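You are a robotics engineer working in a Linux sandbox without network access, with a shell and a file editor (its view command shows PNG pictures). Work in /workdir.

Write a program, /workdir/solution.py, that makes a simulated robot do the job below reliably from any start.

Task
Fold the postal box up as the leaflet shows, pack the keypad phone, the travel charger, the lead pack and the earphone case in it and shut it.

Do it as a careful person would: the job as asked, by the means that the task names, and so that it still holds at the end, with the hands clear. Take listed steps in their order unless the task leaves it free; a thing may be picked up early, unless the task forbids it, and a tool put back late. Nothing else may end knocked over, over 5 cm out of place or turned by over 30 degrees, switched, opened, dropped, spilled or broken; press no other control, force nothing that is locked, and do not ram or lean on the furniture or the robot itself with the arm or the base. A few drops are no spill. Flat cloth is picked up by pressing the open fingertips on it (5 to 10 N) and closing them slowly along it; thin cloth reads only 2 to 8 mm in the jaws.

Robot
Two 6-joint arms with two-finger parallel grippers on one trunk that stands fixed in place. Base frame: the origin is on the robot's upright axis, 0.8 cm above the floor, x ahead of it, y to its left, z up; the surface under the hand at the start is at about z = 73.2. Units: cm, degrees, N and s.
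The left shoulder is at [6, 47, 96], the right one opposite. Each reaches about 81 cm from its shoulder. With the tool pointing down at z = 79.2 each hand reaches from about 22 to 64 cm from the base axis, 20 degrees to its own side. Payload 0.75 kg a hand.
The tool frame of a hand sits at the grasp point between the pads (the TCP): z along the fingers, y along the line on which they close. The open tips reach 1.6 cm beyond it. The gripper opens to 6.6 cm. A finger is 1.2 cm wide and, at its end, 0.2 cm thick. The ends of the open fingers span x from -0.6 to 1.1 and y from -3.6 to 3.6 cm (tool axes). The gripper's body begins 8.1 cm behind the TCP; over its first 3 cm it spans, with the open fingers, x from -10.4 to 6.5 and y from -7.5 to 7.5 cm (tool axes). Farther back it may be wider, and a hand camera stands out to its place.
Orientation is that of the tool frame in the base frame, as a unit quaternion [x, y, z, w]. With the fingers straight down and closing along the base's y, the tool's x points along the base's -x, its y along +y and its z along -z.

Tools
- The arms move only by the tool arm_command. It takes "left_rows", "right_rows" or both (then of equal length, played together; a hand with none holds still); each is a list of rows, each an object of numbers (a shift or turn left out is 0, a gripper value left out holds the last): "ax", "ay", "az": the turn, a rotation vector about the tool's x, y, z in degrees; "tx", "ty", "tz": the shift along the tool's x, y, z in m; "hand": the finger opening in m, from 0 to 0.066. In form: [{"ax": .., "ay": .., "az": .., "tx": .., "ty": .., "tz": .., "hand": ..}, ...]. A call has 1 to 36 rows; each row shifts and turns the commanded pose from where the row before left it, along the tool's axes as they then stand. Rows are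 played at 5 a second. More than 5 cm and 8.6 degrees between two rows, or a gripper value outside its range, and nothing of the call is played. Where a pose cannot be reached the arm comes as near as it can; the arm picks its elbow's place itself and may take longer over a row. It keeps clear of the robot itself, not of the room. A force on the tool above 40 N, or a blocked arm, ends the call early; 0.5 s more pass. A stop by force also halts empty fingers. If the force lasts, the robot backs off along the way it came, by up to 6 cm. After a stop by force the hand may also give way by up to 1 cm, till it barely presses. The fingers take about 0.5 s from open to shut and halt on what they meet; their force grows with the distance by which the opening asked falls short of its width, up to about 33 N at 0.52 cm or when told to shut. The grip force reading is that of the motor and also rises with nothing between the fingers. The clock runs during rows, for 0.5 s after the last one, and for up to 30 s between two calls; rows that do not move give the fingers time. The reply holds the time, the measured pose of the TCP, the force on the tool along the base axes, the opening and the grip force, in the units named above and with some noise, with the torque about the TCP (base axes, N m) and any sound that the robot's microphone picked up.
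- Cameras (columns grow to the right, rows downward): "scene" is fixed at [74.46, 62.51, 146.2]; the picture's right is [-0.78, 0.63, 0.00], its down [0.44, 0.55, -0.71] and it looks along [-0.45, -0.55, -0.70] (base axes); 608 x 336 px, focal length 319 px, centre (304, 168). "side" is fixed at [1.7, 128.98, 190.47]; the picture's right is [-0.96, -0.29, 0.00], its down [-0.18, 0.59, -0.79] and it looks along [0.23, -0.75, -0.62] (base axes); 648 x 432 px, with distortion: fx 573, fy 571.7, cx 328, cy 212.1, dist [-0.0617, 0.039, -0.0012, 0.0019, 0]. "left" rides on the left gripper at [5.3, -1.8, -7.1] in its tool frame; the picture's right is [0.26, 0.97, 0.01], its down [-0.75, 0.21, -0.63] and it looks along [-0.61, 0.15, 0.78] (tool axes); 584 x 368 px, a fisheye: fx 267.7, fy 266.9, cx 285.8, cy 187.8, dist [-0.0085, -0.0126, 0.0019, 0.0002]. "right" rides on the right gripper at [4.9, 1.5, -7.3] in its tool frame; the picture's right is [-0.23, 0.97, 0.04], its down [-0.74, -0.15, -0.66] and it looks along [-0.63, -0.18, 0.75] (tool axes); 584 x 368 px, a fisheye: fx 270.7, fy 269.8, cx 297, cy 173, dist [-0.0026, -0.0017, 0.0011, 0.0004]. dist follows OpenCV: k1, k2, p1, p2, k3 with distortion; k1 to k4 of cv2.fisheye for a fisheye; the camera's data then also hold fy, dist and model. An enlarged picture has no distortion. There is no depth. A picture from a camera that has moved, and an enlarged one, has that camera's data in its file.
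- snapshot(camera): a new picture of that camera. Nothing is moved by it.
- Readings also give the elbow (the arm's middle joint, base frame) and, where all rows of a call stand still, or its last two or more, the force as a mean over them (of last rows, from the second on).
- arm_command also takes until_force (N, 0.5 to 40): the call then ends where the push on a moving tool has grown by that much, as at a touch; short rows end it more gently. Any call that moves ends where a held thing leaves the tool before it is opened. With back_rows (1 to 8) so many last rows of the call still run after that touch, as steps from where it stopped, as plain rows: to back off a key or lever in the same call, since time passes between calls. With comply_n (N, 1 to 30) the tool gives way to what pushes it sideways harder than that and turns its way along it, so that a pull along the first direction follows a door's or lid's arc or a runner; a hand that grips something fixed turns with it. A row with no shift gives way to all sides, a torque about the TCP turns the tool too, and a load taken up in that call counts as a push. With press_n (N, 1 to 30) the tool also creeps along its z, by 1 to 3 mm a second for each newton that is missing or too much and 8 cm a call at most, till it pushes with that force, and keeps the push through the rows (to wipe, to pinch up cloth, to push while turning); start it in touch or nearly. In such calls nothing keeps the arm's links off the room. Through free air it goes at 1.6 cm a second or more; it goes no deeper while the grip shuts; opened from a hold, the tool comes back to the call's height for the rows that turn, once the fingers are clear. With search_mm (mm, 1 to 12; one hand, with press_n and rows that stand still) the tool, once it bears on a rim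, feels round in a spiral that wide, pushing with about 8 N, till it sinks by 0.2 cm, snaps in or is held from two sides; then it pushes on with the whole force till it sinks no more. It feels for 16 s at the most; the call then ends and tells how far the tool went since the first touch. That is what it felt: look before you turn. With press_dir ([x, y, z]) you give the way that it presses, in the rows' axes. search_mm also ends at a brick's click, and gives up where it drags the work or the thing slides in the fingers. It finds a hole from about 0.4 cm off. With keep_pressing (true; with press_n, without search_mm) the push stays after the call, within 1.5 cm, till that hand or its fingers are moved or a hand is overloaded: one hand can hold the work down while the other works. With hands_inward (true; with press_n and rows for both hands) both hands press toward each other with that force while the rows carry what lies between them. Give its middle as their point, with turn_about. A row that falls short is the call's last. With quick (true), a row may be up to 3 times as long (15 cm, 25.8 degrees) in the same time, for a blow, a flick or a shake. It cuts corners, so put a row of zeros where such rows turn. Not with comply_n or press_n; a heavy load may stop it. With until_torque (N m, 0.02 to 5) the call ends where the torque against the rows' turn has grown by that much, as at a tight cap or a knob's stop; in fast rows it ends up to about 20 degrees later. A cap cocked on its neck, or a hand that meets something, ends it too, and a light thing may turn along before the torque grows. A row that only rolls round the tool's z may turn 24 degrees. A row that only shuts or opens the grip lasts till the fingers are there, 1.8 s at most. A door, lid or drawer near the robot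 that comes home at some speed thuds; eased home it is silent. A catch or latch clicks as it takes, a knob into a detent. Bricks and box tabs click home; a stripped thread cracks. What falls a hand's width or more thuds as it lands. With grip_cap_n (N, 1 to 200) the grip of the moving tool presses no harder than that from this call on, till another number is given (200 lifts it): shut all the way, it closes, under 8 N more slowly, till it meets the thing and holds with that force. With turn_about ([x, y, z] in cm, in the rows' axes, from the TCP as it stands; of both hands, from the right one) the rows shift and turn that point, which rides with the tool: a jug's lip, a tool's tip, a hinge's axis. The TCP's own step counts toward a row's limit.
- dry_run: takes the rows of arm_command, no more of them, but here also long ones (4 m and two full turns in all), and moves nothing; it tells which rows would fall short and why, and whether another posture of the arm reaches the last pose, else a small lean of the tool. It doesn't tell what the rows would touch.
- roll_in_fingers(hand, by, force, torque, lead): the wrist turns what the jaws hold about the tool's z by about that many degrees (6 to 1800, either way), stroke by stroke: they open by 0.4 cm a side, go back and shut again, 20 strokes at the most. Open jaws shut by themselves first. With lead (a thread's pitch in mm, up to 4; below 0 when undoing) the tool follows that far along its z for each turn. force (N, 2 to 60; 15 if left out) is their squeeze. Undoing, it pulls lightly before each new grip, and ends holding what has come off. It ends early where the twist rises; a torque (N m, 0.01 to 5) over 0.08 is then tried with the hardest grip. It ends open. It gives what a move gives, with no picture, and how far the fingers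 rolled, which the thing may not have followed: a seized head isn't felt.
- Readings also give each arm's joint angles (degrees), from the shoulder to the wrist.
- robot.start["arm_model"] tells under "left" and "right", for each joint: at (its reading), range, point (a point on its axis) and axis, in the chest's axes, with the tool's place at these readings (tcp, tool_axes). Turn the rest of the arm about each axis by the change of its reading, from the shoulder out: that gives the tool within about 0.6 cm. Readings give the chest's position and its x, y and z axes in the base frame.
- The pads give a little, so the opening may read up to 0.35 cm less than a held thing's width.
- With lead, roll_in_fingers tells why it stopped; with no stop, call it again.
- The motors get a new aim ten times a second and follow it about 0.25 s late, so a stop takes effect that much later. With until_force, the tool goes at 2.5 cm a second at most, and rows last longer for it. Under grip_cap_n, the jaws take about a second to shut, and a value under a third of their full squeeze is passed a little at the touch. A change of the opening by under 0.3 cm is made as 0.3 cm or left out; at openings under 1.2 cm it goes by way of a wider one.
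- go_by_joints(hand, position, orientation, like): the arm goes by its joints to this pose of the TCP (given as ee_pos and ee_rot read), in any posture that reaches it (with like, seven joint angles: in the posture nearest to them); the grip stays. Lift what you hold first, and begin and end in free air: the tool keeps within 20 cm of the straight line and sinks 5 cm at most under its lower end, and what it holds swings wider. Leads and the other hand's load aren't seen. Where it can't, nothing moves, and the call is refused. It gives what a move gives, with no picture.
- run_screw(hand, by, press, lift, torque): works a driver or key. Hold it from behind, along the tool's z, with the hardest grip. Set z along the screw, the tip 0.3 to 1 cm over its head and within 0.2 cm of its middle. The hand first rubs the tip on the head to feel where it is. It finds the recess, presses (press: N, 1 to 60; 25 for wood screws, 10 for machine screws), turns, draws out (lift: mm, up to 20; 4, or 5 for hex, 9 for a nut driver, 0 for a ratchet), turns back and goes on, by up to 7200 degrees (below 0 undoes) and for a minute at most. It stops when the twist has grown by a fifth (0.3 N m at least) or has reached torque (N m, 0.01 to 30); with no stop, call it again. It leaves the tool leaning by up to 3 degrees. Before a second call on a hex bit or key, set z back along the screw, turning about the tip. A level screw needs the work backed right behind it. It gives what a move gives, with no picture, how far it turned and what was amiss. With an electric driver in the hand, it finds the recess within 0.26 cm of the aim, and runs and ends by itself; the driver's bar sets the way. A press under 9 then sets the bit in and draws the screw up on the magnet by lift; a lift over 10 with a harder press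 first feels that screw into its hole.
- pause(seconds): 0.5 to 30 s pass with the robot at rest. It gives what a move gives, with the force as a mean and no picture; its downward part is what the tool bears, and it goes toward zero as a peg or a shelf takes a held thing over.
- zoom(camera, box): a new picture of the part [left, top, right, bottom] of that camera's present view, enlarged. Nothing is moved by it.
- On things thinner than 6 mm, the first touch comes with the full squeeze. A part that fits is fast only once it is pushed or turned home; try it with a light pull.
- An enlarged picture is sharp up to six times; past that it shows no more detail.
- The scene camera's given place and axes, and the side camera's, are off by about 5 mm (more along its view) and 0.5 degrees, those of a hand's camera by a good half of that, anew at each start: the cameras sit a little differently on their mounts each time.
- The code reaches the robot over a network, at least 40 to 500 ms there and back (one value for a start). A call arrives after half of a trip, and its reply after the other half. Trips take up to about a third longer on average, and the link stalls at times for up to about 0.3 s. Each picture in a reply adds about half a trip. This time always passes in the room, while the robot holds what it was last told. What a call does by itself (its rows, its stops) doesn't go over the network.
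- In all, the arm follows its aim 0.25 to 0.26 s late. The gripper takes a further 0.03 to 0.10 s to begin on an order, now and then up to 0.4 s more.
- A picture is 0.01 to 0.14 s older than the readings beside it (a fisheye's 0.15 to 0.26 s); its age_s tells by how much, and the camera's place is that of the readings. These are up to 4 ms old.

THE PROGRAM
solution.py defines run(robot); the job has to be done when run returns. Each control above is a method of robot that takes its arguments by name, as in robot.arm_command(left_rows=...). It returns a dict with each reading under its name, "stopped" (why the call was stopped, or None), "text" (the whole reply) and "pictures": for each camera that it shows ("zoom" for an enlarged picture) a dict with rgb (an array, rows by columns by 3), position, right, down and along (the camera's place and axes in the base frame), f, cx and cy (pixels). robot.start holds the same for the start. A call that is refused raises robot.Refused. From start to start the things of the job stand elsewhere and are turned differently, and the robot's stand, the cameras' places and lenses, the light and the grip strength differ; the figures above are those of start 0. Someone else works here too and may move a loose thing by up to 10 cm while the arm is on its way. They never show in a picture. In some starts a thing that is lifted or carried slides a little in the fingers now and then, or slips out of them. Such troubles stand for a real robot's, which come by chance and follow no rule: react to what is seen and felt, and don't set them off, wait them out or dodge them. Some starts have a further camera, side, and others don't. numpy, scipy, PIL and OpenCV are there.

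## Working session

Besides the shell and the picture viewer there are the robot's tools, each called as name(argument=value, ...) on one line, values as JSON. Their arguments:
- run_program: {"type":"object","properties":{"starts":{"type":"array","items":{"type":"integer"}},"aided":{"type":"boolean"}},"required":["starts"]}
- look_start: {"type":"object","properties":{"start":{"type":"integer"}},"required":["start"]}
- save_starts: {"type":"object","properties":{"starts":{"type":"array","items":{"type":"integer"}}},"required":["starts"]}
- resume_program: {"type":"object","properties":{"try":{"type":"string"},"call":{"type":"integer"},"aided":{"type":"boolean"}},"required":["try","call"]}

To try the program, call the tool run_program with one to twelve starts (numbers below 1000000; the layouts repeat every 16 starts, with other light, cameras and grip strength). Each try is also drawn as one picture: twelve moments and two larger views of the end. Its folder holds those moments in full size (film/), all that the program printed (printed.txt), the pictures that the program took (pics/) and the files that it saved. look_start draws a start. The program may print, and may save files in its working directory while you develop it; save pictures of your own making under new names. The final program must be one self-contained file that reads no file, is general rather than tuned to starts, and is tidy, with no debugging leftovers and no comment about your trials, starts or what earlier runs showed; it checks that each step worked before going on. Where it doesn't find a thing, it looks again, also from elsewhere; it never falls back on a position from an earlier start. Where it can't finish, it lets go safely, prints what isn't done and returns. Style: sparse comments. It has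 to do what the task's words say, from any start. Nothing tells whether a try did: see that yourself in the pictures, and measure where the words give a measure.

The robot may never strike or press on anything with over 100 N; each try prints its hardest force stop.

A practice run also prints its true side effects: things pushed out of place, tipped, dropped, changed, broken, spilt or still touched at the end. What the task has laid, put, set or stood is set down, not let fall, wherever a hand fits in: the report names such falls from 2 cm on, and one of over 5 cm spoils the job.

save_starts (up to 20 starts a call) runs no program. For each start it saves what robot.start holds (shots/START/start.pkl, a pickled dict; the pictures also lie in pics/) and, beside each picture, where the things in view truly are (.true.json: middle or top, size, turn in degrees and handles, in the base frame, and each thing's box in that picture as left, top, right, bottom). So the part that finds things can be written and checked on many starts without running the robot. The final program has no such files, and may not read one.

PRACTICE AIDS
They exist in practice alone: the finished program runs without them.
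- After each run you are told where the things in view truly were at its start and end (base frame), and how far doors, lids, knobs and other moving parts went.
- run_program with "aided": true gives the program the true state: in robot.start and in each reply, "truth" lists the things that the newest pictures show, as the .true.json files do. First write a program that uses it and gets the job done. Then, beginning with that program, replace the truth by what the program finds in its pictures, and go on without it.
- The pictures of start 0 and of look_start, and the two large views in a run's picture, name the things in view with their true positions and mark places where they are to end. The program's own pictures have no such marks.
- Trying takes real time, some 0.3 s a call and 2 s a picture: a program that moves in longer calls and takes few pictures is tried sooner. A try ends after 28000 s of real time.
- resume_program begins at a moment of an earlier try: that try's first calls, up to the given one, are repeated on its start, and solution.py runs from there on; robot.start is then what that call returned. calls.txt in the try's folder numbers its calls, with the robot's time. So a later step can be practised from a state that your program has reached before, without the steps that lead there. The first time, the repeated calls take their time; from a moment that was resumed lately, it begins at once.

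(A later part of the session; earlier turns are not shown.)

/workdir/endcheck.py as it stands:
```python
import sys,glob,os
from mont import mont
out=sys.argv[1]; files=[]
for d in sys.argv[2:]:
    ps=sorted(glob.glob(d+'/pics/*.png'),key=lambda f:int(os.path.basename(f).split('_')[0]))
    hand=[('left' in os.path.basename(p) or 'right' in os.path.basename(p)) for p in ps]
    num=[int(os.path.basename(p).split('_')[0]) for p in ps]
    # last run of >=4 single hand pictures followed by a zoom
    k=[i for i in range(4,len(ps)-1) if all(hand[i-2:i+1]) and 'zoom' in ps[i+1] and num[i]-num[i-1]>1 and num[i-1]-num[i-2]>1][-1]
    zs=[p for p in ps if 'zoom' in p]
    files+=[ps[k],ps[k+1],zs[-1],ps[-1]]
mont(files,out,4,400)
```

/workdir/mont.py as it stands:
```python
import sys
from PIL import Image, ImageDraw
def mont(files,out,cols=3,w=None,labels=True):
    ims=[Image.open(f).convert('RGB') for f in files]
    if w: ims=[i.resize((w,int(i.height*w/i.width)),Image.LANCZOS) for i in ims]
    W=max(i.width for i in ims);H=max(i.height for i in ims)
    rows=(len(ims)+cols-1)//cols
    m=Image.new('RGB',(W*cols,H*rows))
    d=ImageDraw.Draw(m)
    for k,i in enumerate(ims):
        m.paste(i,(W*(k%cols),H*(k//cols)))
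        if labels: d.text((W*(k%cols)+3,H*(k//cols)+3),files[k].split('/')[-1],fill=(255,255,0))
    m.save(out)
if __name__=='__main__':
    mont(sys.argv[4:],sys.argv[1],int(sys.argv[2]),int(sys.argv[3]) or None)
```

run_program(starts=[570000,570017,570034,570051,570068,570085,570102,570119], aided=false)

```text
start 570000: the program ran to its end; ended at 1794 s after 1194 calls; force stops 0; side effects: none; picture: runs/123_start570000/film.png
truly, at the start (base frame, cm): postal box middle [42.2, -13.6, 73.3], turned -3.0 degrees; keypad phone middle [62.6, 30.7, 74.0], turned 178.0 degrees; postal box inside top [42.3, -13.4, 73.5], turned -3.0 degrees; travel charger middle [32.8, 31.3, 74.2], turned -72.0 degrees; lead pack middle [48.9, -38.0, 74.2], turned -176.0 degrees; earphone case middle [39.4, -38.6, 74.2], turned 81.0 degrees; postal box left lid wing middle [30.9, 9.1, 73.3], turned to 0.0 degrees (shut 90.0, open 0.0); postal box lid middle [43.5, 8.1, 73.3], turned to 0.0 degrees (shut 90.0, open 0.0); postal box left back ear middle [29.3, -1.8, 73.3], turned to 0.0 degrees (shut 90.0, open 0.0); postal box front wall middle [41.6, -24.7, 73.3], turned to -0.0 degrees (shut 90.0, open 0.0); postal box wall top middle [41.5, -27.5, 73.3], turned to -0.0 degrees (shut 90.0, open 0.0); postal box back wall middle [42.9, -2.5, 73.3], turned to -0.0 degrees (shut 90.0, open 0.0); postal box left front ear middle [28.0, -24.1, 73.3], turned to -0.0 degrees (shut 90.0, open 0.0); postal box inner wall middle [41.3, -30.2, 73.3], turned to -0.0 degrees (shut 90.0, open 0.0); postal box lid flap middle [44.1, 18.2, 73.3], turned to 0.0 degrees (shut 90.0, open 0.0); postal box left side middle [28.6, -12.8, 73.3], turned to 0.0 degrees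 (shut 90.0, open 0.0)
truly, at the end (base frame, cm): postal box middle [39.7, -4.3, 73.3], turned 160.0 degrees; keypad phone middle [42.0, -9.3, 74.3], turned 71.0 degrees; postal box inside top [39.6, -4.4, 73.5], turned 160.0 degrees; travel charger middle [35.5, 0.4, 74.5], turned 71.0 degrees; lead pack middle [44.9, -3.0, 74.5], turned 70.0 degrees; earphone case middle [32.8, -6.2, 74.5], turned -21.0 degrees; postal box back wall middle [36.7, -12.5, 75.8], turned to 87.6 degrees (shut 90.0, open 0.0); postal box right back ear middle [28.9, -9.3, 75.8], turned to 89.5 degrees (shut 90.0, open 0.0); postal box right front ear middle [34.7, 6.4, 75.8], turned to 89.6 degrees (shut 90.0, open 0.0); postal box lid middle [39.4, -4.9, 77.9], turned to 94.7 degrees (shut 90.0, open 0.0); postal box left lid wing middle [49.5, -8.3, 76.0], turned to 91.4 degrees (shut 90.0, open 0.0); postal box wall top middle [42.5, 3.6, 78.3], turned to 80.5 degrees (shut 90.0, open 0.0); postal box left side middle [50.2, -8.0, 75.8], turned to 89.9 degrees (shut 90.0, open 0.0); postal box front wall middle [42.6, 3.9, 75.8], turned to 89.5 degrees (shut 90.0, open 0.0); postal box inner wall middle [42.4, 3.2, 75.9], turned to 98.5 degrees (shut 90.0, open 0.0); postal box right lid wing middle [29.5, -1.1, 76.0], turned to 91.7 degrees (shut 90.0, open 0.0)
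truly, parts that move: postal box left lid wing turns from 90 (shut) to 0 (open) degrees: 0 at the start, 0 to 169.4 on the way, 91.4 at the end; postal box lid turns from 90 (shut) to 0 (open) degrees: 0 at the start, -0.3 to 94.7 on the way, 94.7 at the end; postal box left back ear turns from 90 (shut) to 0 (open) degrees: 0 at the start, -78.9 to 172 on the way, 89.4 at the end; postal box front wall turns from 90 (shut) to 0 (open) degrees: -0 at the start, -0 to 90.8 on the way, 89.5 at the end; postal box wall top turns from 90 (shut) to 0 (open) degrees: -0 at the start, -0 to 98.3 on the way, 80.5 at the end; postal box back wall turns from 90 (shut) to 0 (open) degrees: -0 at the start, -0.4 to 90.5 on the way, 87.6 at the end; postal box left front ear turns from 90 (shut) to 0 (open) degrees: -0 at the start, -78.9 to 169.7 on the way, 89.6 at the end; postal box inner wall turns from 90 (shut) to 0 (open) degrees: -0 at the start, -0 to 110.9 on the way, 98.5 at the end

start 570017: the program ran to its end; ended at 1445 s after 1039 calls; force stops 0; side effects: none; picture: runs/123_start570017/film.png
truly, at the start (base frame, cm): postal box middle [44.1, -1.0, 75.1], turned -172.0 degrees; keypad phone middle [52.6, -42.3, 75.7], turned -91.0 degrees; postal box inside top [44.2, -1.2, 75.2], turned -172.0 degrees; travel charger middle [38.2, 28.1, 76.0], turned 116.0 degrees; lead pack middle [28.1, 26.5, 75.9], turned -83.0 degrees; earphone case middle [67.6, -35.4, 75.9], turned -66.0 degrees; postal box right lid wing middle [34.6, -24.5, 75.1], turned to 0.0 degrees (shut 90.0, open 0.0); postal box right back ear middle [32.2, -13.8, 75.1], turned to 0.0 degrees (shut 90.0, open 0.0); postal box lid middle [47.1, -22.5, 75.1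], turned to 0.0 degrees (shut 90.0, open 0.0); postal box back wall middle [45.6, -12.0, 75.1], turned to -0.0 degrees (shut 90.0, open 0.0); postal box lid flap middle [48.4, -32.6, 75.1], turned to 0.0 degrees (shut 90.0, open 0.0); postal box right side middle [30.7, -2.8, 75.1], turned to 0.0 degrees (shut 90.0, open 0.0); postal box right front ear middle [29.2, 8.3, 75.1], turned to -0.0 degrees (shut 90.0, open 0.0); postal box left lid wing middle [59.6, -21.1, 75.1], turned to 0.0 degrees (shut 90.0, open 0.0); postal box left back ear middle [59.1, -10.1, 75.1], turned to 0.0 degrees (shut 90.0, open 0.0); postal box front wall middle [42.7, 10.0, 75.1], turned to -0.0 degrees (shut 90.0, open 0.0)
truly, at the end (base frame, cm): postal box middle [46.6, 1.1, 75.1], turned 156.0 degrees; keypad phone middle [48.3, -4.3, 76.0], turned 66.0 degrees; postal box inside top [46.5, 1.0, 75.2], turned 156.0 degrees; travel charger middle [43.0, 6.3, 76.3], turned -115.0 degrees; lead pack middle [51.3, 2.1, 76.2], turned 66.0 degrees; earphone case middle [39.7, 0.1, 76.2], turned -24.0 degrees; postal box back wall middle [43.1, -6.9, 77.6], turned to 87.6 degrees (shut 90.0, open 0.0); postal box right side middle [36.4, 5.6, 77.6], turned to 89.6 degrees (shut 90.0, open 0.0); postal box right lid wing middle [36.6, 5.0, 77.7], turned to 88.6 degrees (shut 90.0, open 0.0); postal box wall top middle [49.9, 8.8, 80.1], turned to 80.5 degrees (shut 90.0, open 0.0); postal box left back ear middle [51.0, -9.9, 77.5], turned to 89.4 degrees (shut 90.0, open 0.0); postal box front wall middle [50.1, 9.1, 77.6], turned to 89.5 degrees (shut 90.0, open 0.0); postal box right back ear middle [35.6, -3.1, 77.6], turned to 89.6 degrees (shut 90.0, open 0.0); postal box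 inner wall middle [49.8, 8.4, 77.7], turned to 98.6 degrees (shut 90.0, open 0.0); postal box lid flap middle [49.6, 8.0, 77.3], turned to 85.0 degrees (shut 90.0, open 0.0); postal box lid middle [46.3, 0.5, 79.7], turned to 94.7 degrees (shut 90.0, open 0.0)
truly, parts that move: postal box right lid wing turns from 90 (shut) to 0 (open) degrees: 0 at the start, 0 to 169 on the way, 88.6 at the end; postal box right back ear turns from 90 (shut) to 0 (open) degrees: 0 at the start, -78.9 to 168.2 on the way, 89.6 at the end; postal box lid turns from 90 (shut) to 0 (open) degrees: 0 at the start, -0.4 to 94.7 on the way, 94.7 at the end; postal box back wall turns from 90 (shut) to 0 (open) degrees: -0 at the start, -0.2 to 91.4 on the way, 87.6 at the end; postal box lid flap turns from 90 (shut) to 0 (open) degrees: 0 at the start, 0 to 124.1 on the way, 85 at the end; postal box right side turns from 90 (shut) to 0 (open) degrees: 0 at the start, 0 to 161.2 on the way, 89.6 at the end; postal box right front ear turns from 90 (shut) to 0 (open) degrees: -0 at the start, -78.9 to 168.1 on the way, 89.6 at the end; postal box left lid wing turns from 90 (shut) to 0 (open) degrees: 0 at the start, 0 to 170.7 on the way, 92 at the end

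start 570034: the program ran to its end; ended at 1806 s after 1211 calls; force stops 0; side effects: none; picture: runs/123_start570034/film.png
truly, at the start (base frame, cm): postal box middle [38.7, -1.3, 74.0], turned 140.0 degrees; keypad phone middle [38.5, 40.2, 74.7], turned -29.0 degrees; postal box inside top [38.6, -1.5, 74.1], turned 140.0 degrees; travel charger middle [25.7, 26.3, 74.9], turned -51.0 degrees; lead pack middle [52.4, -27.7, 74.8], turned -64.0 degrees; earphone case middle [60.1, -41.7, 74.9], turned 87.0 degrees; postal box back wall middle [31.5, -9.8, 74.0], turned to -0.0 degrees (shut 90.0, open 0.0); postal box lid middle [24.7, -18.0, 74.0], turned to -0.0 degrees (shut 90.0, open 0.0); postal box left back ear middle [42.0, -18.6, 74.0], turned to 0.0 degrees (shut 90.0, open 0.0); postal box right front ear middle [35.5, 16.0, 74.0], turned to -0.0 degrees (shut 90.0, open 0.0); postal box right side middle [28.3, 7.4, 74.0], turned to 0.0 degrees (shut 90.0, open 0.0); postal box left lid wing middle [34.1, -26.3, 74.0], turned to 0.0 degrees (shut 90.0, open 0.0); postal box left side middle [49.1, -10.1, 74.0], turned to 0.0 degrees (shut 90.0, open 0.0); postal box right back ear middle [21.2, -1.1, 74.0], turned to 0.0 degrees (shut 90.0, open 0.0); postal box front wall middle [45.9, 7.2, 74.0], turned to -0.0 degrees (shut 90.0, open 0.0); postal box right lid wing middle [14.9, -10.1, 74.0], turned to 0.0 degrees (shut 90.0, open 0.0)
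truly, at the end (base frame, cm): postal box middle [34.6, -0.7, 74.0], turned -175.0 degrees; keypad phone middle [39.2, -4.7, 75.0], turned 96.0 degrees; travel charger middle [29.1, 2.3, 75.2], turned -84.0 degrees; lead pack middle [39.2, 2.6, 75.1], turned 95.0 degrees; earphone case middle [29.1, -4.9, 75.2], turned -176.0 degrees; postal box wall top middle [33.8, 7.6, 79.0], turned to 80.1 degrees (shut 90.0, open 0.0); postal box right back ear middle [26.9, -9.8, 76.5], turned to 89.4 degrees (shut 90.0, open 0.0); postal box back wall middle [35.3, -9.4, 76.5], turned to 87.5 degrees (shut 90.0, open 0.0); postal box front wall middle [33.8, 7.9, 76.5], turned to 89.5 degrees (shut 90.0, open 0.0); postal box inner wall middle [33.9, 7.2, 76.6], turned to 99.0 degrees (shut 90.0, open 0.0); postal box lid flap middle [33.9, 6.8, 76.6], turned to 86.2 degrees (shut 90.0, open 0.0); postal box right front ear middle [25.6, 6.9, 76.5], turned to 89.6 degrees (shut 90.0, open 0.0); postal box left back ear middle [43.7, -8.3, 76.4], turned to 89.4 degrees (shut 90.0, open 0.0); postal box lid middle [34.6, -1.4, 78.7], turned to 93.6 degrees (shut 90.0, open 0.0); postal box right lid wing middle [24.0, -2.1, 76.8], turned to 92.7 degrees (shut 90.0, open 0.0); postal box right side middle [23.4, -1.7, 76.5], turned to 89.6 degrees (shut 90.0, open 0.0)
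truly, parts that move: postal box back wall turns from 90 (shut) to 0 (open) degrees: -0 at the start, -0.5 to 90.5 on the way, 87.5 at the end; postal box lid turns from 90 (shut) to 0 (open) degrees: -0 at the start, -0.4 to 93.6 on the way, 93.6 at the end; postal box left back ear turns from 90 (shut) to 0 (open) degrees: 0 at the start, -78.9 to 167.6 on the way, 89.4 at the end; postal box right front ear turns from 90 (shut) to 0 (open) degrees: -0 at the start, -78.9 to 169.6 on the way, 89.6 at the end; postal box right side turns from 90 (shut) to 0 (open) degrees: 0 at the start, 0 to 161.1 on the way, 89.6 at the end; postal box left lid wing turns from 90 (shut) to 0 (open) degrees: 0 at the start, 0 to 170.3 on the way, 91.6 at the end; postal box left side turns from 90 (shut) to 0 (open) degrees: 0 at the start, 0 to 161.6 on the way, 90.3 at the end; postal box right back ear turns from 90 (shut) to 0 (open) degrees: 0 at the start, -78.9 to 172 on the way, 89.4 at the end

start 570051: the program ran to its end; ended at 1668 s after 1113 calls; force stops 1, the hardest at 40 N; side effects: none; picture: runs/123_start570051/film.png
truly, at the start (base frame, cm): postal box middle [38.6, 10.2, 75.1], turned -179.0 degrees; keypad phone middle [59.1, 43.2, 75.8], turned -23.0 degrees; postal box inside top [38.6, 10.1, 75.2], turned -179.0 degrees; travel charger middle [59.5, -24.5, 76.0], turned -156.0 degrees; lead pack middle [44.7, 36.4, 75.9], turned 133.0 degrees; earphone case middle [61.3, -39.0, 75.9], turned 76.0 degrees; postal box front wall middle [38.5, 21.4, 75.1], turned to -0.0 degrees (shut 90.0, open 0.0); postal box wall top middle [38.5, 24.1, 75.1], turned to -0.0 degrees (shut 90.0, open 0.0); postal box inner wall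 middle [38.4, 26.9, 75.1], turned to -0.0 degrees (shut 90.0, open 0.0); postal box lid middle [38.9, -11.5, 75.1], turned to 0.0 degrees (shut 90.0, open 0.0); postal box right lid wing middle [26.3, -12.0, 75.1], turned to 0.0 degrees (shut 90.0, open 0.0); postal box right front ear middle [24.9, 21.3, 75.1], turned to -0.0 degrees (shut 90.0, open 0.0); postal box lid flap middle [39.0, -21.7, 75.1], turned to 0.0 degrees (shut 90.0, open 0.0); postal box back wall middle [38.8, -0.9, 75.1], turned to -0.0 degrees (shut 90.0, open 0.0); postal box right back ear middle [25.2, -1.0, 75.1], turned to 0.0 degrees (shut 90.0, open 0.0); postal box left front ear middle [52.1, 21.6, 75.1], turned to -0.0 degrees (shut 90.0, open 0.0)
truly, at the end (base frame, cm): postal box middle [42.6, 1.8, 75.1], turned -169.0 degrees; keypad phone middle [46.7, -1.7, 76.1], turned -79.0 degrees; travel charger middle [36.9, 4.1, 76.3], turned 101.0 degrees; lead pack middle [46.3, 5.4, 76.2], turned -79.0 degrees; earphone case middle [37.4, -3.1, 76.2], turned -170.0 degrees; postal box wall top middle [41.1, 10.0, 80.0], turned to 81.9 degrees (shut 90.0, open 0.0); postal box front wall middle [41.0, 10.3, 77.5], turned to 89.5 degrees (shut 90.0, open 0.0); postal box inner wall middle [41.2, 9.6, 77.7], turned to 97.2 degrees (shut 90.0, open 0.0); postal box lid flap middle [41.3, 9.2, 77.7], turned to 86.4 degrees (shut 90.0, open 0.0); postal box right back ear middle [35.9, -8.0, 77.5], turned to 89.4 degrees (shut 90.0, open 0.0); postal box back wall middle [44.2, -6.9, 77.5], turned to 87.5 degrees (shut 90.0, open 0.0); postal box lid middle [42.8, 1.1, 79.8], turned to 93.4 degrees (shut 90.0, open 0.0); postal box right lid wing middle [32.2, -0.6, 77.9], turned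 to 91.1 degrees (shut 90.0, open 0.0); postal box right side middle [31.7, -0.3, 77.5], turned to 89.5 degrees (shut 90.0, open 0.0); postal box left back ear middle [52.4, -4.9, 77.5], turned to 89.4 degrees (shut 90.0, open 0.0); postal box left side middle [53.6, 3.8, 77.5], turned to 89.9 degrees (shut 90.0, open 0.0)
truly, parts that move: postal box front wall turns from 90 (shut) to 0 (open) degrees: -0 at the start, -0 to 90.8 on the way, 89.5 at the end; postal box wall top turns from 90 (shut) to 0 (open) degrees: -0 at the start, -0 to 98.4 on the way, 81.9 at the end; postal box inner wall turns from 90 (shut) to 0 (open) degrees: -0 at the start, -0 to 110.1 on the way, 97.2 at the end; postal box lid turns from 90 (shut) to 0 (open) degrees: 0 at the start, -0.4 to 93.4 on the way, 93.4 at the end; postal box right lid wing turns from 90 (shut) to 0 (open) degrees: 0 at the start, 0 to 169 on the way, 91.1 at the end; postal box right front ear turns from 90 (shut) to 0 (open) degrees: -0 at the start, -78.6 to 169.6 on the way, 89.6 at the end; postal box lid flap turns from 90 (shut) to 0 (open) degrees: 0 at the start, 0 to 129.2 on the way, 86.4 at the end; postal box back wall turns from 90 (shut) to 0 (open) degrees: -0 at the start, -0.3 to 90.5 on the way, 87.5 at the end
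trying again: stopped in row 7 (right hand): the force on the tool passed its limit at 40 N (the readings are from after the stop); the commanded pose is now the measured one

start 570068: the program ran to its end; ended at 2455 s after 1282 calls; force stops 0; side effects: none; picture: runs/123_start570068/film.png
truly, at the start (base frame, cm): postal box middle [31.4, -5.3, 74.6], turned 155.0 degrees; keypad phone middle [34.4, 35.5, 75.2], turned 55.0 degrees; postal box inside top [31.3, -5.4, 74.7], turned 155.0 degrees; travel charger middle [45.7, -45.8, 75.5], turned 134.0 degrees; lead pack middle [48.8, -36.0, 75.5], turned 154.0 degrees; earphone case middle [48.8, 23.0, 75.5], turned -8.0 degrees; postal box wall top middle [37.2, 7.4, 74.6], turned to -0.0 degrees (shut 90.0, open 0.0); postal box back wall middle [26.7, -15.3, 74.6], turned to -0.0 degrees (shut 90.0, open 0.0); postal box front wall middle [36.1, 4.8, 74.6], turned to -0.0 degrees (shut 90.0, open 0.0); postal box inner wall middle [38.4, 9.8, 74.6], turned to -0.0 degrees (shut 90.0, open 0.0); postal box left back ear middle [39.0, -21.0, 74.6], turned to 0.0 degrees (shut 90.0, open 0.0); postal box right front ear middle [23.8, 10.7, 74.6], turned to -0.0 degrees (shut 90.0, open 0.0); postal box left side middle [43.7, -11.0, 74.6], turned to 0.0 degrees (shut 90.0, open 0.0); postal box lid middle [22.2, -25.0, 74.6], turned to -0.0 degrees (shut 90.0, open 0.0); postal box left lid wing middle [33.5, -30.6, 74.6], turned to 0.0 degrees (shut 90.0, open 0.0); postal box right side middle [19.0, 0.5, 74.6], turned to 0.0 degrees (shut 90.0, open 0.0)
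truly, at the end (base frame, cm): postal box middle [33.0, 2.4, 74.6], turned -153.0 degrees; keypad phone middle [38.1, 0.2, 75.5], turned -63.0 degrees; travel charger middle [27.7, 3.4, 75.8], turned -63.0 degrees; lead pack middle [35.5, 7.0, 75.8], turned -63.0 degrees; earphone case middle [29.5, -3.6, 75.8], turned -153.0 degrees; postal box wall top middle [29.1, 9.8, 79.5], turned to 80.9 degrees (shut 90.0, open 0.0); postal box front wall middle [29.0, 10.1, 77.0], turned to 89.5 degrees (shut 90.0, open 0.0); postal box inner wall middle [29.3, 9.5, 77.2], turned to 98.2 degrees (shut 90.0, open 0.0); postal box right back ear middle [29.4, -8.8, 76.9], turned to 89.5 degrees (shut 90.0, open 0.0); postal box lid flap middle [29.5, 9.1, 76.8], turned to 85.1 degrees (shut 90.0, open 0.0); postal box back wall middle [37.0, -5.4, 77.0], turned to 87.7 degrees (shut 90.0, open 0.0); postal box left side middle [42.9, 7.5, 77.0], turned to 89.6 degrees (shut 90.0, open 0.0); postal box left lid wing middle [42.6, 6.9, 77.2], turned to 92.8 degrees (shut 90.0, open 0.0); postal box lid middle [33.3, 1.8, 79.1], turned to 94.6 degrees (shut 90.0, open 0.0); postal box right lid wing middle [23.8, -2.8, 77.2], turned to 95.6 degrees (shut 90.0, open 0.0); postal box right side middle [23.1, -2.7, 77.0], turned to 91.3 degrees (shut 90.0, open 0.0)
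truly, parts that move: postal box wall top turns from 90 (shut) to 0 (open) degrees: -0 at the start, -0 to 98.5 on the way, 80.9 at the end; postal box back wall turns from 90 (shut) to 0 (open) degrees: -0 at the start, -0.6 to 90.6 on the way, 87.7 at the end; postal box front wall turns from 90 (shut) to 0 (open) degrees: -0 at the start, -0 to 90.9 on the way, 89.5 at the end; postal box inner wall turns from 90 (shut) to 0 (open) degrees: -0 at the start, -0 to 110.7 on the way, 98.2 at the end; postal box left back ear turns from 90 (shut) to 0 (open) degrees: 0 at the start, -78.9 to 169.6 on the way, 89.4 at the end; postal box right front ear turns from 90 (shut) to 0 (open) degrees: -0 at the start, -61.4 to 171.4 on the way, 89.6 at the end; postal box left side turns from 90 (shut) to 0 (open) degrees: 0 at the start, 0 to 161.5 on the way, 89.6 at the end; postal box lid turns from 90 (shut) to 0 (open) degrees: -0 at the start, -0.3 to 94.6 on the way, 94.6 at the end
trying again: the wing+ does not come up
trying again: the wing+ does not come up

start 570085: the program ran to its end; ended at 1724 s after 1108 calls; force stops 0; side effects: none; picture: runs/123_start570085/film.png
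truly, at the start (base frame, cm): postal box middle [49.4, -2.6, 74.7], turned 180.0 degrees; keypad phone middle [35.5, 27.1, 75.3], turned 24.0 degrees; postal box inside top [49.4, -2.7, 74.8], turned 180.0 degrees; travel charger middle [37.9, -43.6, 75.6], turned -73.0 degrees; lead pack middle [49.2, 28.9, 75.6], turned 150.0 degrees; earphone case middle [64.8, -39.0, 75.6], turned -144.0 degrees; postal box right front ear middle [35.9, 8.8, 74.7], turned to -0.0 degrees (shut 90.0, open 0.0); postal box right back ear middle [35.8, -13.5, 74.7], turned to 0.0 degrees (shut 90.0, open 0.0); postal box right lid wing middle [36.7, -24.5, 74.7], turned to 0.0 degrees (shut 90.0, open 0.0); postal box right side middle [35.8, -2.4, 74.7], turned to 0.0 degrees (shut 90.0, open 0.0); postal box wall top middle [49.6, 11.4, 74.7], turned to -0.0 degrees (shut 90.0, open 0.0); postal box front wall middle [49.5, 8.6, 74.7], turned to -0.0 degrees (shut 90.0, open 0.0); postal box inner wall middle [49.6, 14.1, 74.7], turned to -0.0 degrees (shut 90.0, open 0.0); postal box back wall middle [49.4, -13.7, 74.7], turned to -0.0 degrees (shut 90.0, open 0.0); postal box lid middle [49.3, -24.3, 74.7], turned to 0.0 degrees (shut 90.0, open 0.0); postal box lid flap middle [49.2, -34.4, 74.7], turned to 0.0 degrees (shut 90.0, open 0.0)
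truly, at the end (base frame, cm): postal box middle [43.7, -0.7, 74.7], turned -179.0 degrees; keypad phone middle [47.3, -5.0, 75.6], turned 92.0 degrees; postal box inside top [43.7, -0.8, 74.8], turned -179.0 degrees; travel charger middle [37.5, 2.4, 75.9], turned 91.0 degrees; lead pack middle [48.0, 2.2, 75.9], turned -89.0 degrees; earphone case middle [37.4, -4.6, 75.9], turned 1.0 degrees; postal box right back ear middle [35.5, -9.1, 77.1], turned to 90.0 degrees (shut 90.0, open 0.0); postal box back wall middle [43.9, -9.4, 77.1], turned to 88.0 degrees (shut 90.0, open 0.0); postal box wall top middle [43.6, 7.7, 79.6], turned to 79.8 degrees (shut 90.0, open 0.0); postal box front wall middle [43.6, 8.0, 77.1], turned to 89.5 degrees (shut 90.0, open 0.0); postal box inner wall middle [43.6, 7.3, 77.3], turned to 99.2 degrees (shut 90.0, open 0.0); postal box lid flap middle [43.6, 6.9, 76.9], turned to 85.5 degrees (shut 90.0, open 0.0); postal box left back ear middle [52.3, -8.9, 77.1], turned to 89.5 degrees (shut 90.0, open 0.0); postal box right lid wing middle [33.1, -1.3, 77.3], turned to 91.1 degrees (shut 90.0, open 0.0); postal box right side middle [32.6, -0.8, 77.1], turned to 89.6 degrees (shut 90.0, open 0.0); postal box lid middle [43.8, -1.3, 79.2], turned to 94.3 degrees (shut 90.0, open 0.0)
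truly, parts that move: postal box right front ear turns from 90 (shut) to 0 (open) degrees: -0 at the start, -78.9 to 169.6 on the way, 89.6 at the end; postal box right back ear turns from 90 (shut) to 0 (open) degrees: 0 at the start, -78.9 to 169.5 on the way, 90 at the end; postal box right lid wing turns from 90 (shut) to 0 (open) degrees: 0 at the start, 0 to 169.7 on the way, 91.1 at the end; postal box right side turns from 90 (shut) to 0 (open) degrees: 0 at the start, 0 to 161.5 on the way, 89.6 at the end; postal box wall top turns from 90 (shut) to 0 (open) degrees: -0 at the start, -1.6 to 98.4 on the way, 79.8 at the end; postal box front wall turns from 90 (shut) to 0 (open) degrees: -0 at the start, -0 to 90.8 on the way, 89.5 at the end; postal box inner wall turns from 90 (shut) to 0 (open) degrees: -0 at the start, -1.3 to 111.1 on the way, 99.2 at the end; postal box back wall turns from 90 (shut) to 0 (open) degrees: -0 at the start, -0.1 to 91.3 on the way, 88 at the end

start 570102: the program ran to its end; ended at 1655 s after 1169 calls; force stops 0; side effects: none; picture: runs/123_start570102/film.png
truly, at the start (base frame, cm): postal box middle [42.6, 4.8, 75.0], turned -170.0 degrees; keypad phone middle [28.9, 32.0, 75.7], turned 128.0 degrees; postal box inside top [42.6, 4.6, 75.1], turned -170.0 degrees; travel charger middle [50.0, 32.9, 75.8], turned 174.0 degrees; lead pack middle [46.4, -41.3, 75.8], turned -123.0 degrees; earphone case middle [38.7, -36.0, 75.8], turned -59.0 degrees; postal box right front ear middle [27.2, 13.6, 75.0], turned to -0.0 degrees (shut 90.0, open 0.0); postal box right back ear middle [31.0, -8.4, 75.0], turned to 0.0 degrees (shut 90.0, open 0.0); postal box front wall middle [40.7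, 15.8, 75.0], turned to -0.0 degrees (shut 90.0, open 0.0); postal box wall top middle [40.2, 18.5, 75.0], turned to -0.0 degrees (shut 90.0, open 0.0); postal box inner wall middle [39.7, 21.2, 75.0], turned to -0.0 degrees (shut 90.0, open 0.0); postal box right lid wing middle [33.9, -19.1, 75.0], turned to 0.0 degrees (shut 90.0, open 0.0); postal box right side middle [29.1, 2.5, 75.0], turned to 0.0 degrees (shut 90.0, open 0.0); postal box back wall middle [44.4, -6.2, 75.0], turned to -0.0 degrees (shut 90.0, open 0.0); postal box lid middle [46.2, -16.6, 75.0], turned to 0.0 degrees (shut 90.0, open 0.0); postal box left front ear middle [54.0, 18.2, 75.0], turned to -0.0 degrees (shut 90.0, open 0.0)
truly, at the end (base frame, cm): postal box middle [39.3, 3.8, 75.0], turned 14.0 degrees; keypad phone middle [35.3, 7.0, 76.0], turned -78.0 degrees; postal box inside top [39.3, 3.9, 75.1], turned 14.0 degrees; lead pack middle [35.6, -0.3, 76.1], turned 102.0 degrees; earphone case middle [44.3, 8.3, 76.1], turned 12.0 degrees; postal box back wall middle [37.3, 12.3, 77.4], turned to 87.7 degrees (shut 90.0, open 0.0); postal box right back ear middle [45.5, 13.9, 77.4], turned to 89.5 degrees (shut 90.0, open 0.0); postal box left back ear middle [29.2, 9.9, 77.4], turned to 89.8 degrees (shut 90.0, open 0.0); postal box wall top middle [41.3, -4.4, 79.9], turned to 80.6 degrees (shut 90.0, open 0.0); postal box lid middle [39.2, 4.4, 79.5], turned to 94.6 degrees (shut 90.0, open 0.0); postal box front wall middle [41.4, -4.7, 77.4], turned to 89.5 degrees (shut 90.0, open 0.0); postal box inner wall middle [41.2, -4.0, 77.6], turned to 98.4 degrees (shut 90.0, open 0.0); postal box lid flap middle [41.1, -3.5, 77.2], turned to 85.1 degrees (shut 90.0, open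 0.0); postal box right lid wing middle [49.5, 6.7, 77.6], turned to 94.3 degrees (shut 90.0, open 0.0); postal box left lid wing middle [28.9, 1.7, 77.6], turned to 93.8 degrees (shut 90.0, open 0.0); postal box right side middle [50.2, 6.4, 77.4], turned to 89.7 degrees (shut 90.0, open 0.0)
truly, parts that move: postal box right front ear turns from 90 (shut) to 0 (open) degrees: -0 at the start, -78.4 to 172 on the way, 89.6 at the end; postal box right back ear turns from 90 (shut) to 0 (open) degrees: 0 at the start, -78.4 to 170.4 on the way, 89.5 at the end; postal box front wall turns from 90 (shut) to 0 (open) degrees: -0 at the start, -0 to 90.9 on the way, 89.5 at the end; postal box wall top turns from 90 (shut) to 0 (open) degrees: -0 at the start, -0 to 97.8 on the way, 80.6 at the end; postal box inner wall turns from 90 (shut) to 0 (open) degrees: -0 at the start, -0 to 110.4 on the way, 98.4 at the end; postal box right lid wing turns from 90 (shut) to 0 (open) degrees: 0 at the start, 0 to 171.7 on the way, 94.3 at the end; postal box right side turns from 90 (shut) to 0 (open) degrees: 0 at the start, 0 to 161 on the way, 89.7 at the end; postal box back wall turns from 90 (shut) to 0 (open) degrees: -0 at the start, -0.8 to 90.6 on the way, 87.7 at the end

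start 570119: the program ran to its end; ended at 1788 s after 1121 calls; force stops 0; side effects: none; picture: runs/123_start570119/film.png
truly, at the start (base frame, cm): postal box middle [40.8, -4.3, 74.8], turned 177.0 degrees; keypad phone middle [38.4, 22.9, 75.4], turned -122.0 degrees; postal box inside top [40.8, -4.5, 74.9], turned 177.0 degrees; travel charger middle [61.0, 7.6, 75.7], turned 135.0 degrees; lead pack middle [33.0, -45.4, 75.6], turned -12.0 degrees; earphone case middle [49.0, -43.4, 75.6], turned 149.0 degrees; postal box right front ear middle [27.8, 7.7, 74.8], turned to -0.0 degrees (shut 90.0, open 0.0); postal box wall top middle [41.6, 9.6, 74.8], turned to -0.0 degrees (shut 90.0, open 0.0); postal box front wall middle [41.4, 6.8, 74.8], turned to -0.0 degrees (shut 90.0, open 0.0); postal box inner wall middle [41.7, 12.3, 74.8], turned to -0.0 degrees (shut 90.0, open 0.0); postal box right side middle [27.2, -3.6, 74.8], turned to 0.0 degrees (shut 90.0, open 0.0); postal box lid flap middle [39.0, -36.2, 74.8], turned to 0.0 degrees (shut 90.0, open 0.0); postal box lid middle [39.5, -26.0, 74.8], turned to 0.0 degrees (shut 90.0, open 0.0); postal box right lid wing middle [26.9, -25.6, 74.8], turned to 0.0 degrees (shut 90.0, open 0.0); postal box left front ear middle [55.0, 6.1, 74.8], turned to -0.0 degrees (shut 90.0, open 0.0); postal box left lid wing middle [52.1, -27.1, 74.8], turned to 0.0 degrees (shut 90.0, open 0.0)
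truly, at the end (base frame, cm): postal box middle [43.8, -5.0, 74.8], turned 167.0 degrees; keypad phone middle [46.7, -10.5, 75.7], turned -103.0 degrees; travel charger middle [40.1, -0.6, 76.0], turned -103.0 degrees; lead pack middle [48.4, -3.5, 75.9], turned -103.0 degrees; earphone case middle [37.5, -7.4, 75.9], turned -14.0 degrees; postal box back wall middle [41.7, -13.6, 77.2], turned to 87.5 degrees (shut 90.0, open 0.0); postal box left back ear middle [50.0, -15.1, 77.1], turned to 89.5 degrees (shut 90.0, open 0.0); postal box lid middle [43.6, -5.7, 79.5], turned to 93.9 degrees (shut 90.0, open 0.0); postal box right lid wing middle [33.3, -3.0, 77.5], turned to 90.2 degrees (shut 90.0, open 0.0); postal box right side middle [32.9, -2.5, 77.2], turned to 89.6 degrees (shut 90.0, open 0.0); postal box wall top middle [45.7, 3.1, 79.7], turned to 80.1 degrees (shut 90.0, open 0.0); postal box left lid wing middle [54.0, -7.9, 77.6], turned to 91.1 degrees (shut 90.0, open 0.0); postal box front wall middle [45.8, 3.4, 77.2], turned to 89.5 degrees (shut 90.0, open 0.0); postal box inner wall middle [45.6, 2.7, 77.4], turned to 98.9 degrees (shut 90.0, open 0.0); postal box left side middle [54.6, -7.6, 77.2], turned to 91.4 degrees (shut 90.0, open 0.0); postal box lid flap middle [45.5, 2.3, 77.2], turned to 85.9 degrees (shut 90.0, open 0.0)
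truly, parts that move: postal box right front ear turns from 90 (shut) to 0 (open) degrees: -0 at the start, -76.8 to 170.1 on the way, 89.6 at the end; postal box wall top turns from 90 (shut) to 0 (open) degrees: -0 at the start, -1.3 to 98 on the way, 80.1 at the end; postal box front wall turns from 90 (shut) to 0 (open) degrees: -0 at the start, -0 to 90.8 on the way, 89.5 at the end; postal box inner wall turns from 90 (shut) to 0 (open) degrees: -0 at the start, -0.9 to 111.7 on the way, 98.9 at the end; postal box right side turns from 90 (shut) to 0 (open) degrees: 0 at the start, 0 to 160.5 on the way, 89.6 at the end; postal box lid flap turns from 90 (shut) to 0 (open) degrees: 0 at the start, 0 to 125.2 on the way, 85.9 at the end; postal box lid turns from 90 (shut) to 0 (open) degrees: 0 at the start, -0.4 to 93.9 on the way, 93.9 at the end; postal box right lid wing turns from 90 (shut) to 0 (open) degrees: 0 at the start, 0 to 168.3 on the way, 90.2 at the end
```

```bash
cd /workdir && cmp solution.py old/solution_123.py && echo same && python3 endcheck.py /tmp/e1.png runs/123_start{570000,570017,570034,570051} && python3 endcheck.py /tmp/e2.png runs/123_start{570068,570085,570102,570119}; ls -la /tmp/e1.png /tmp/e2.png
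```

```text
same
-rw-r--r-- 1 agent agent 2281125 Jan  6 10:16 /tmp/e1.png
-rw-r--r-- 1 agent agent 2295056 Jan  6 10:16 /tmp/e2.png
```

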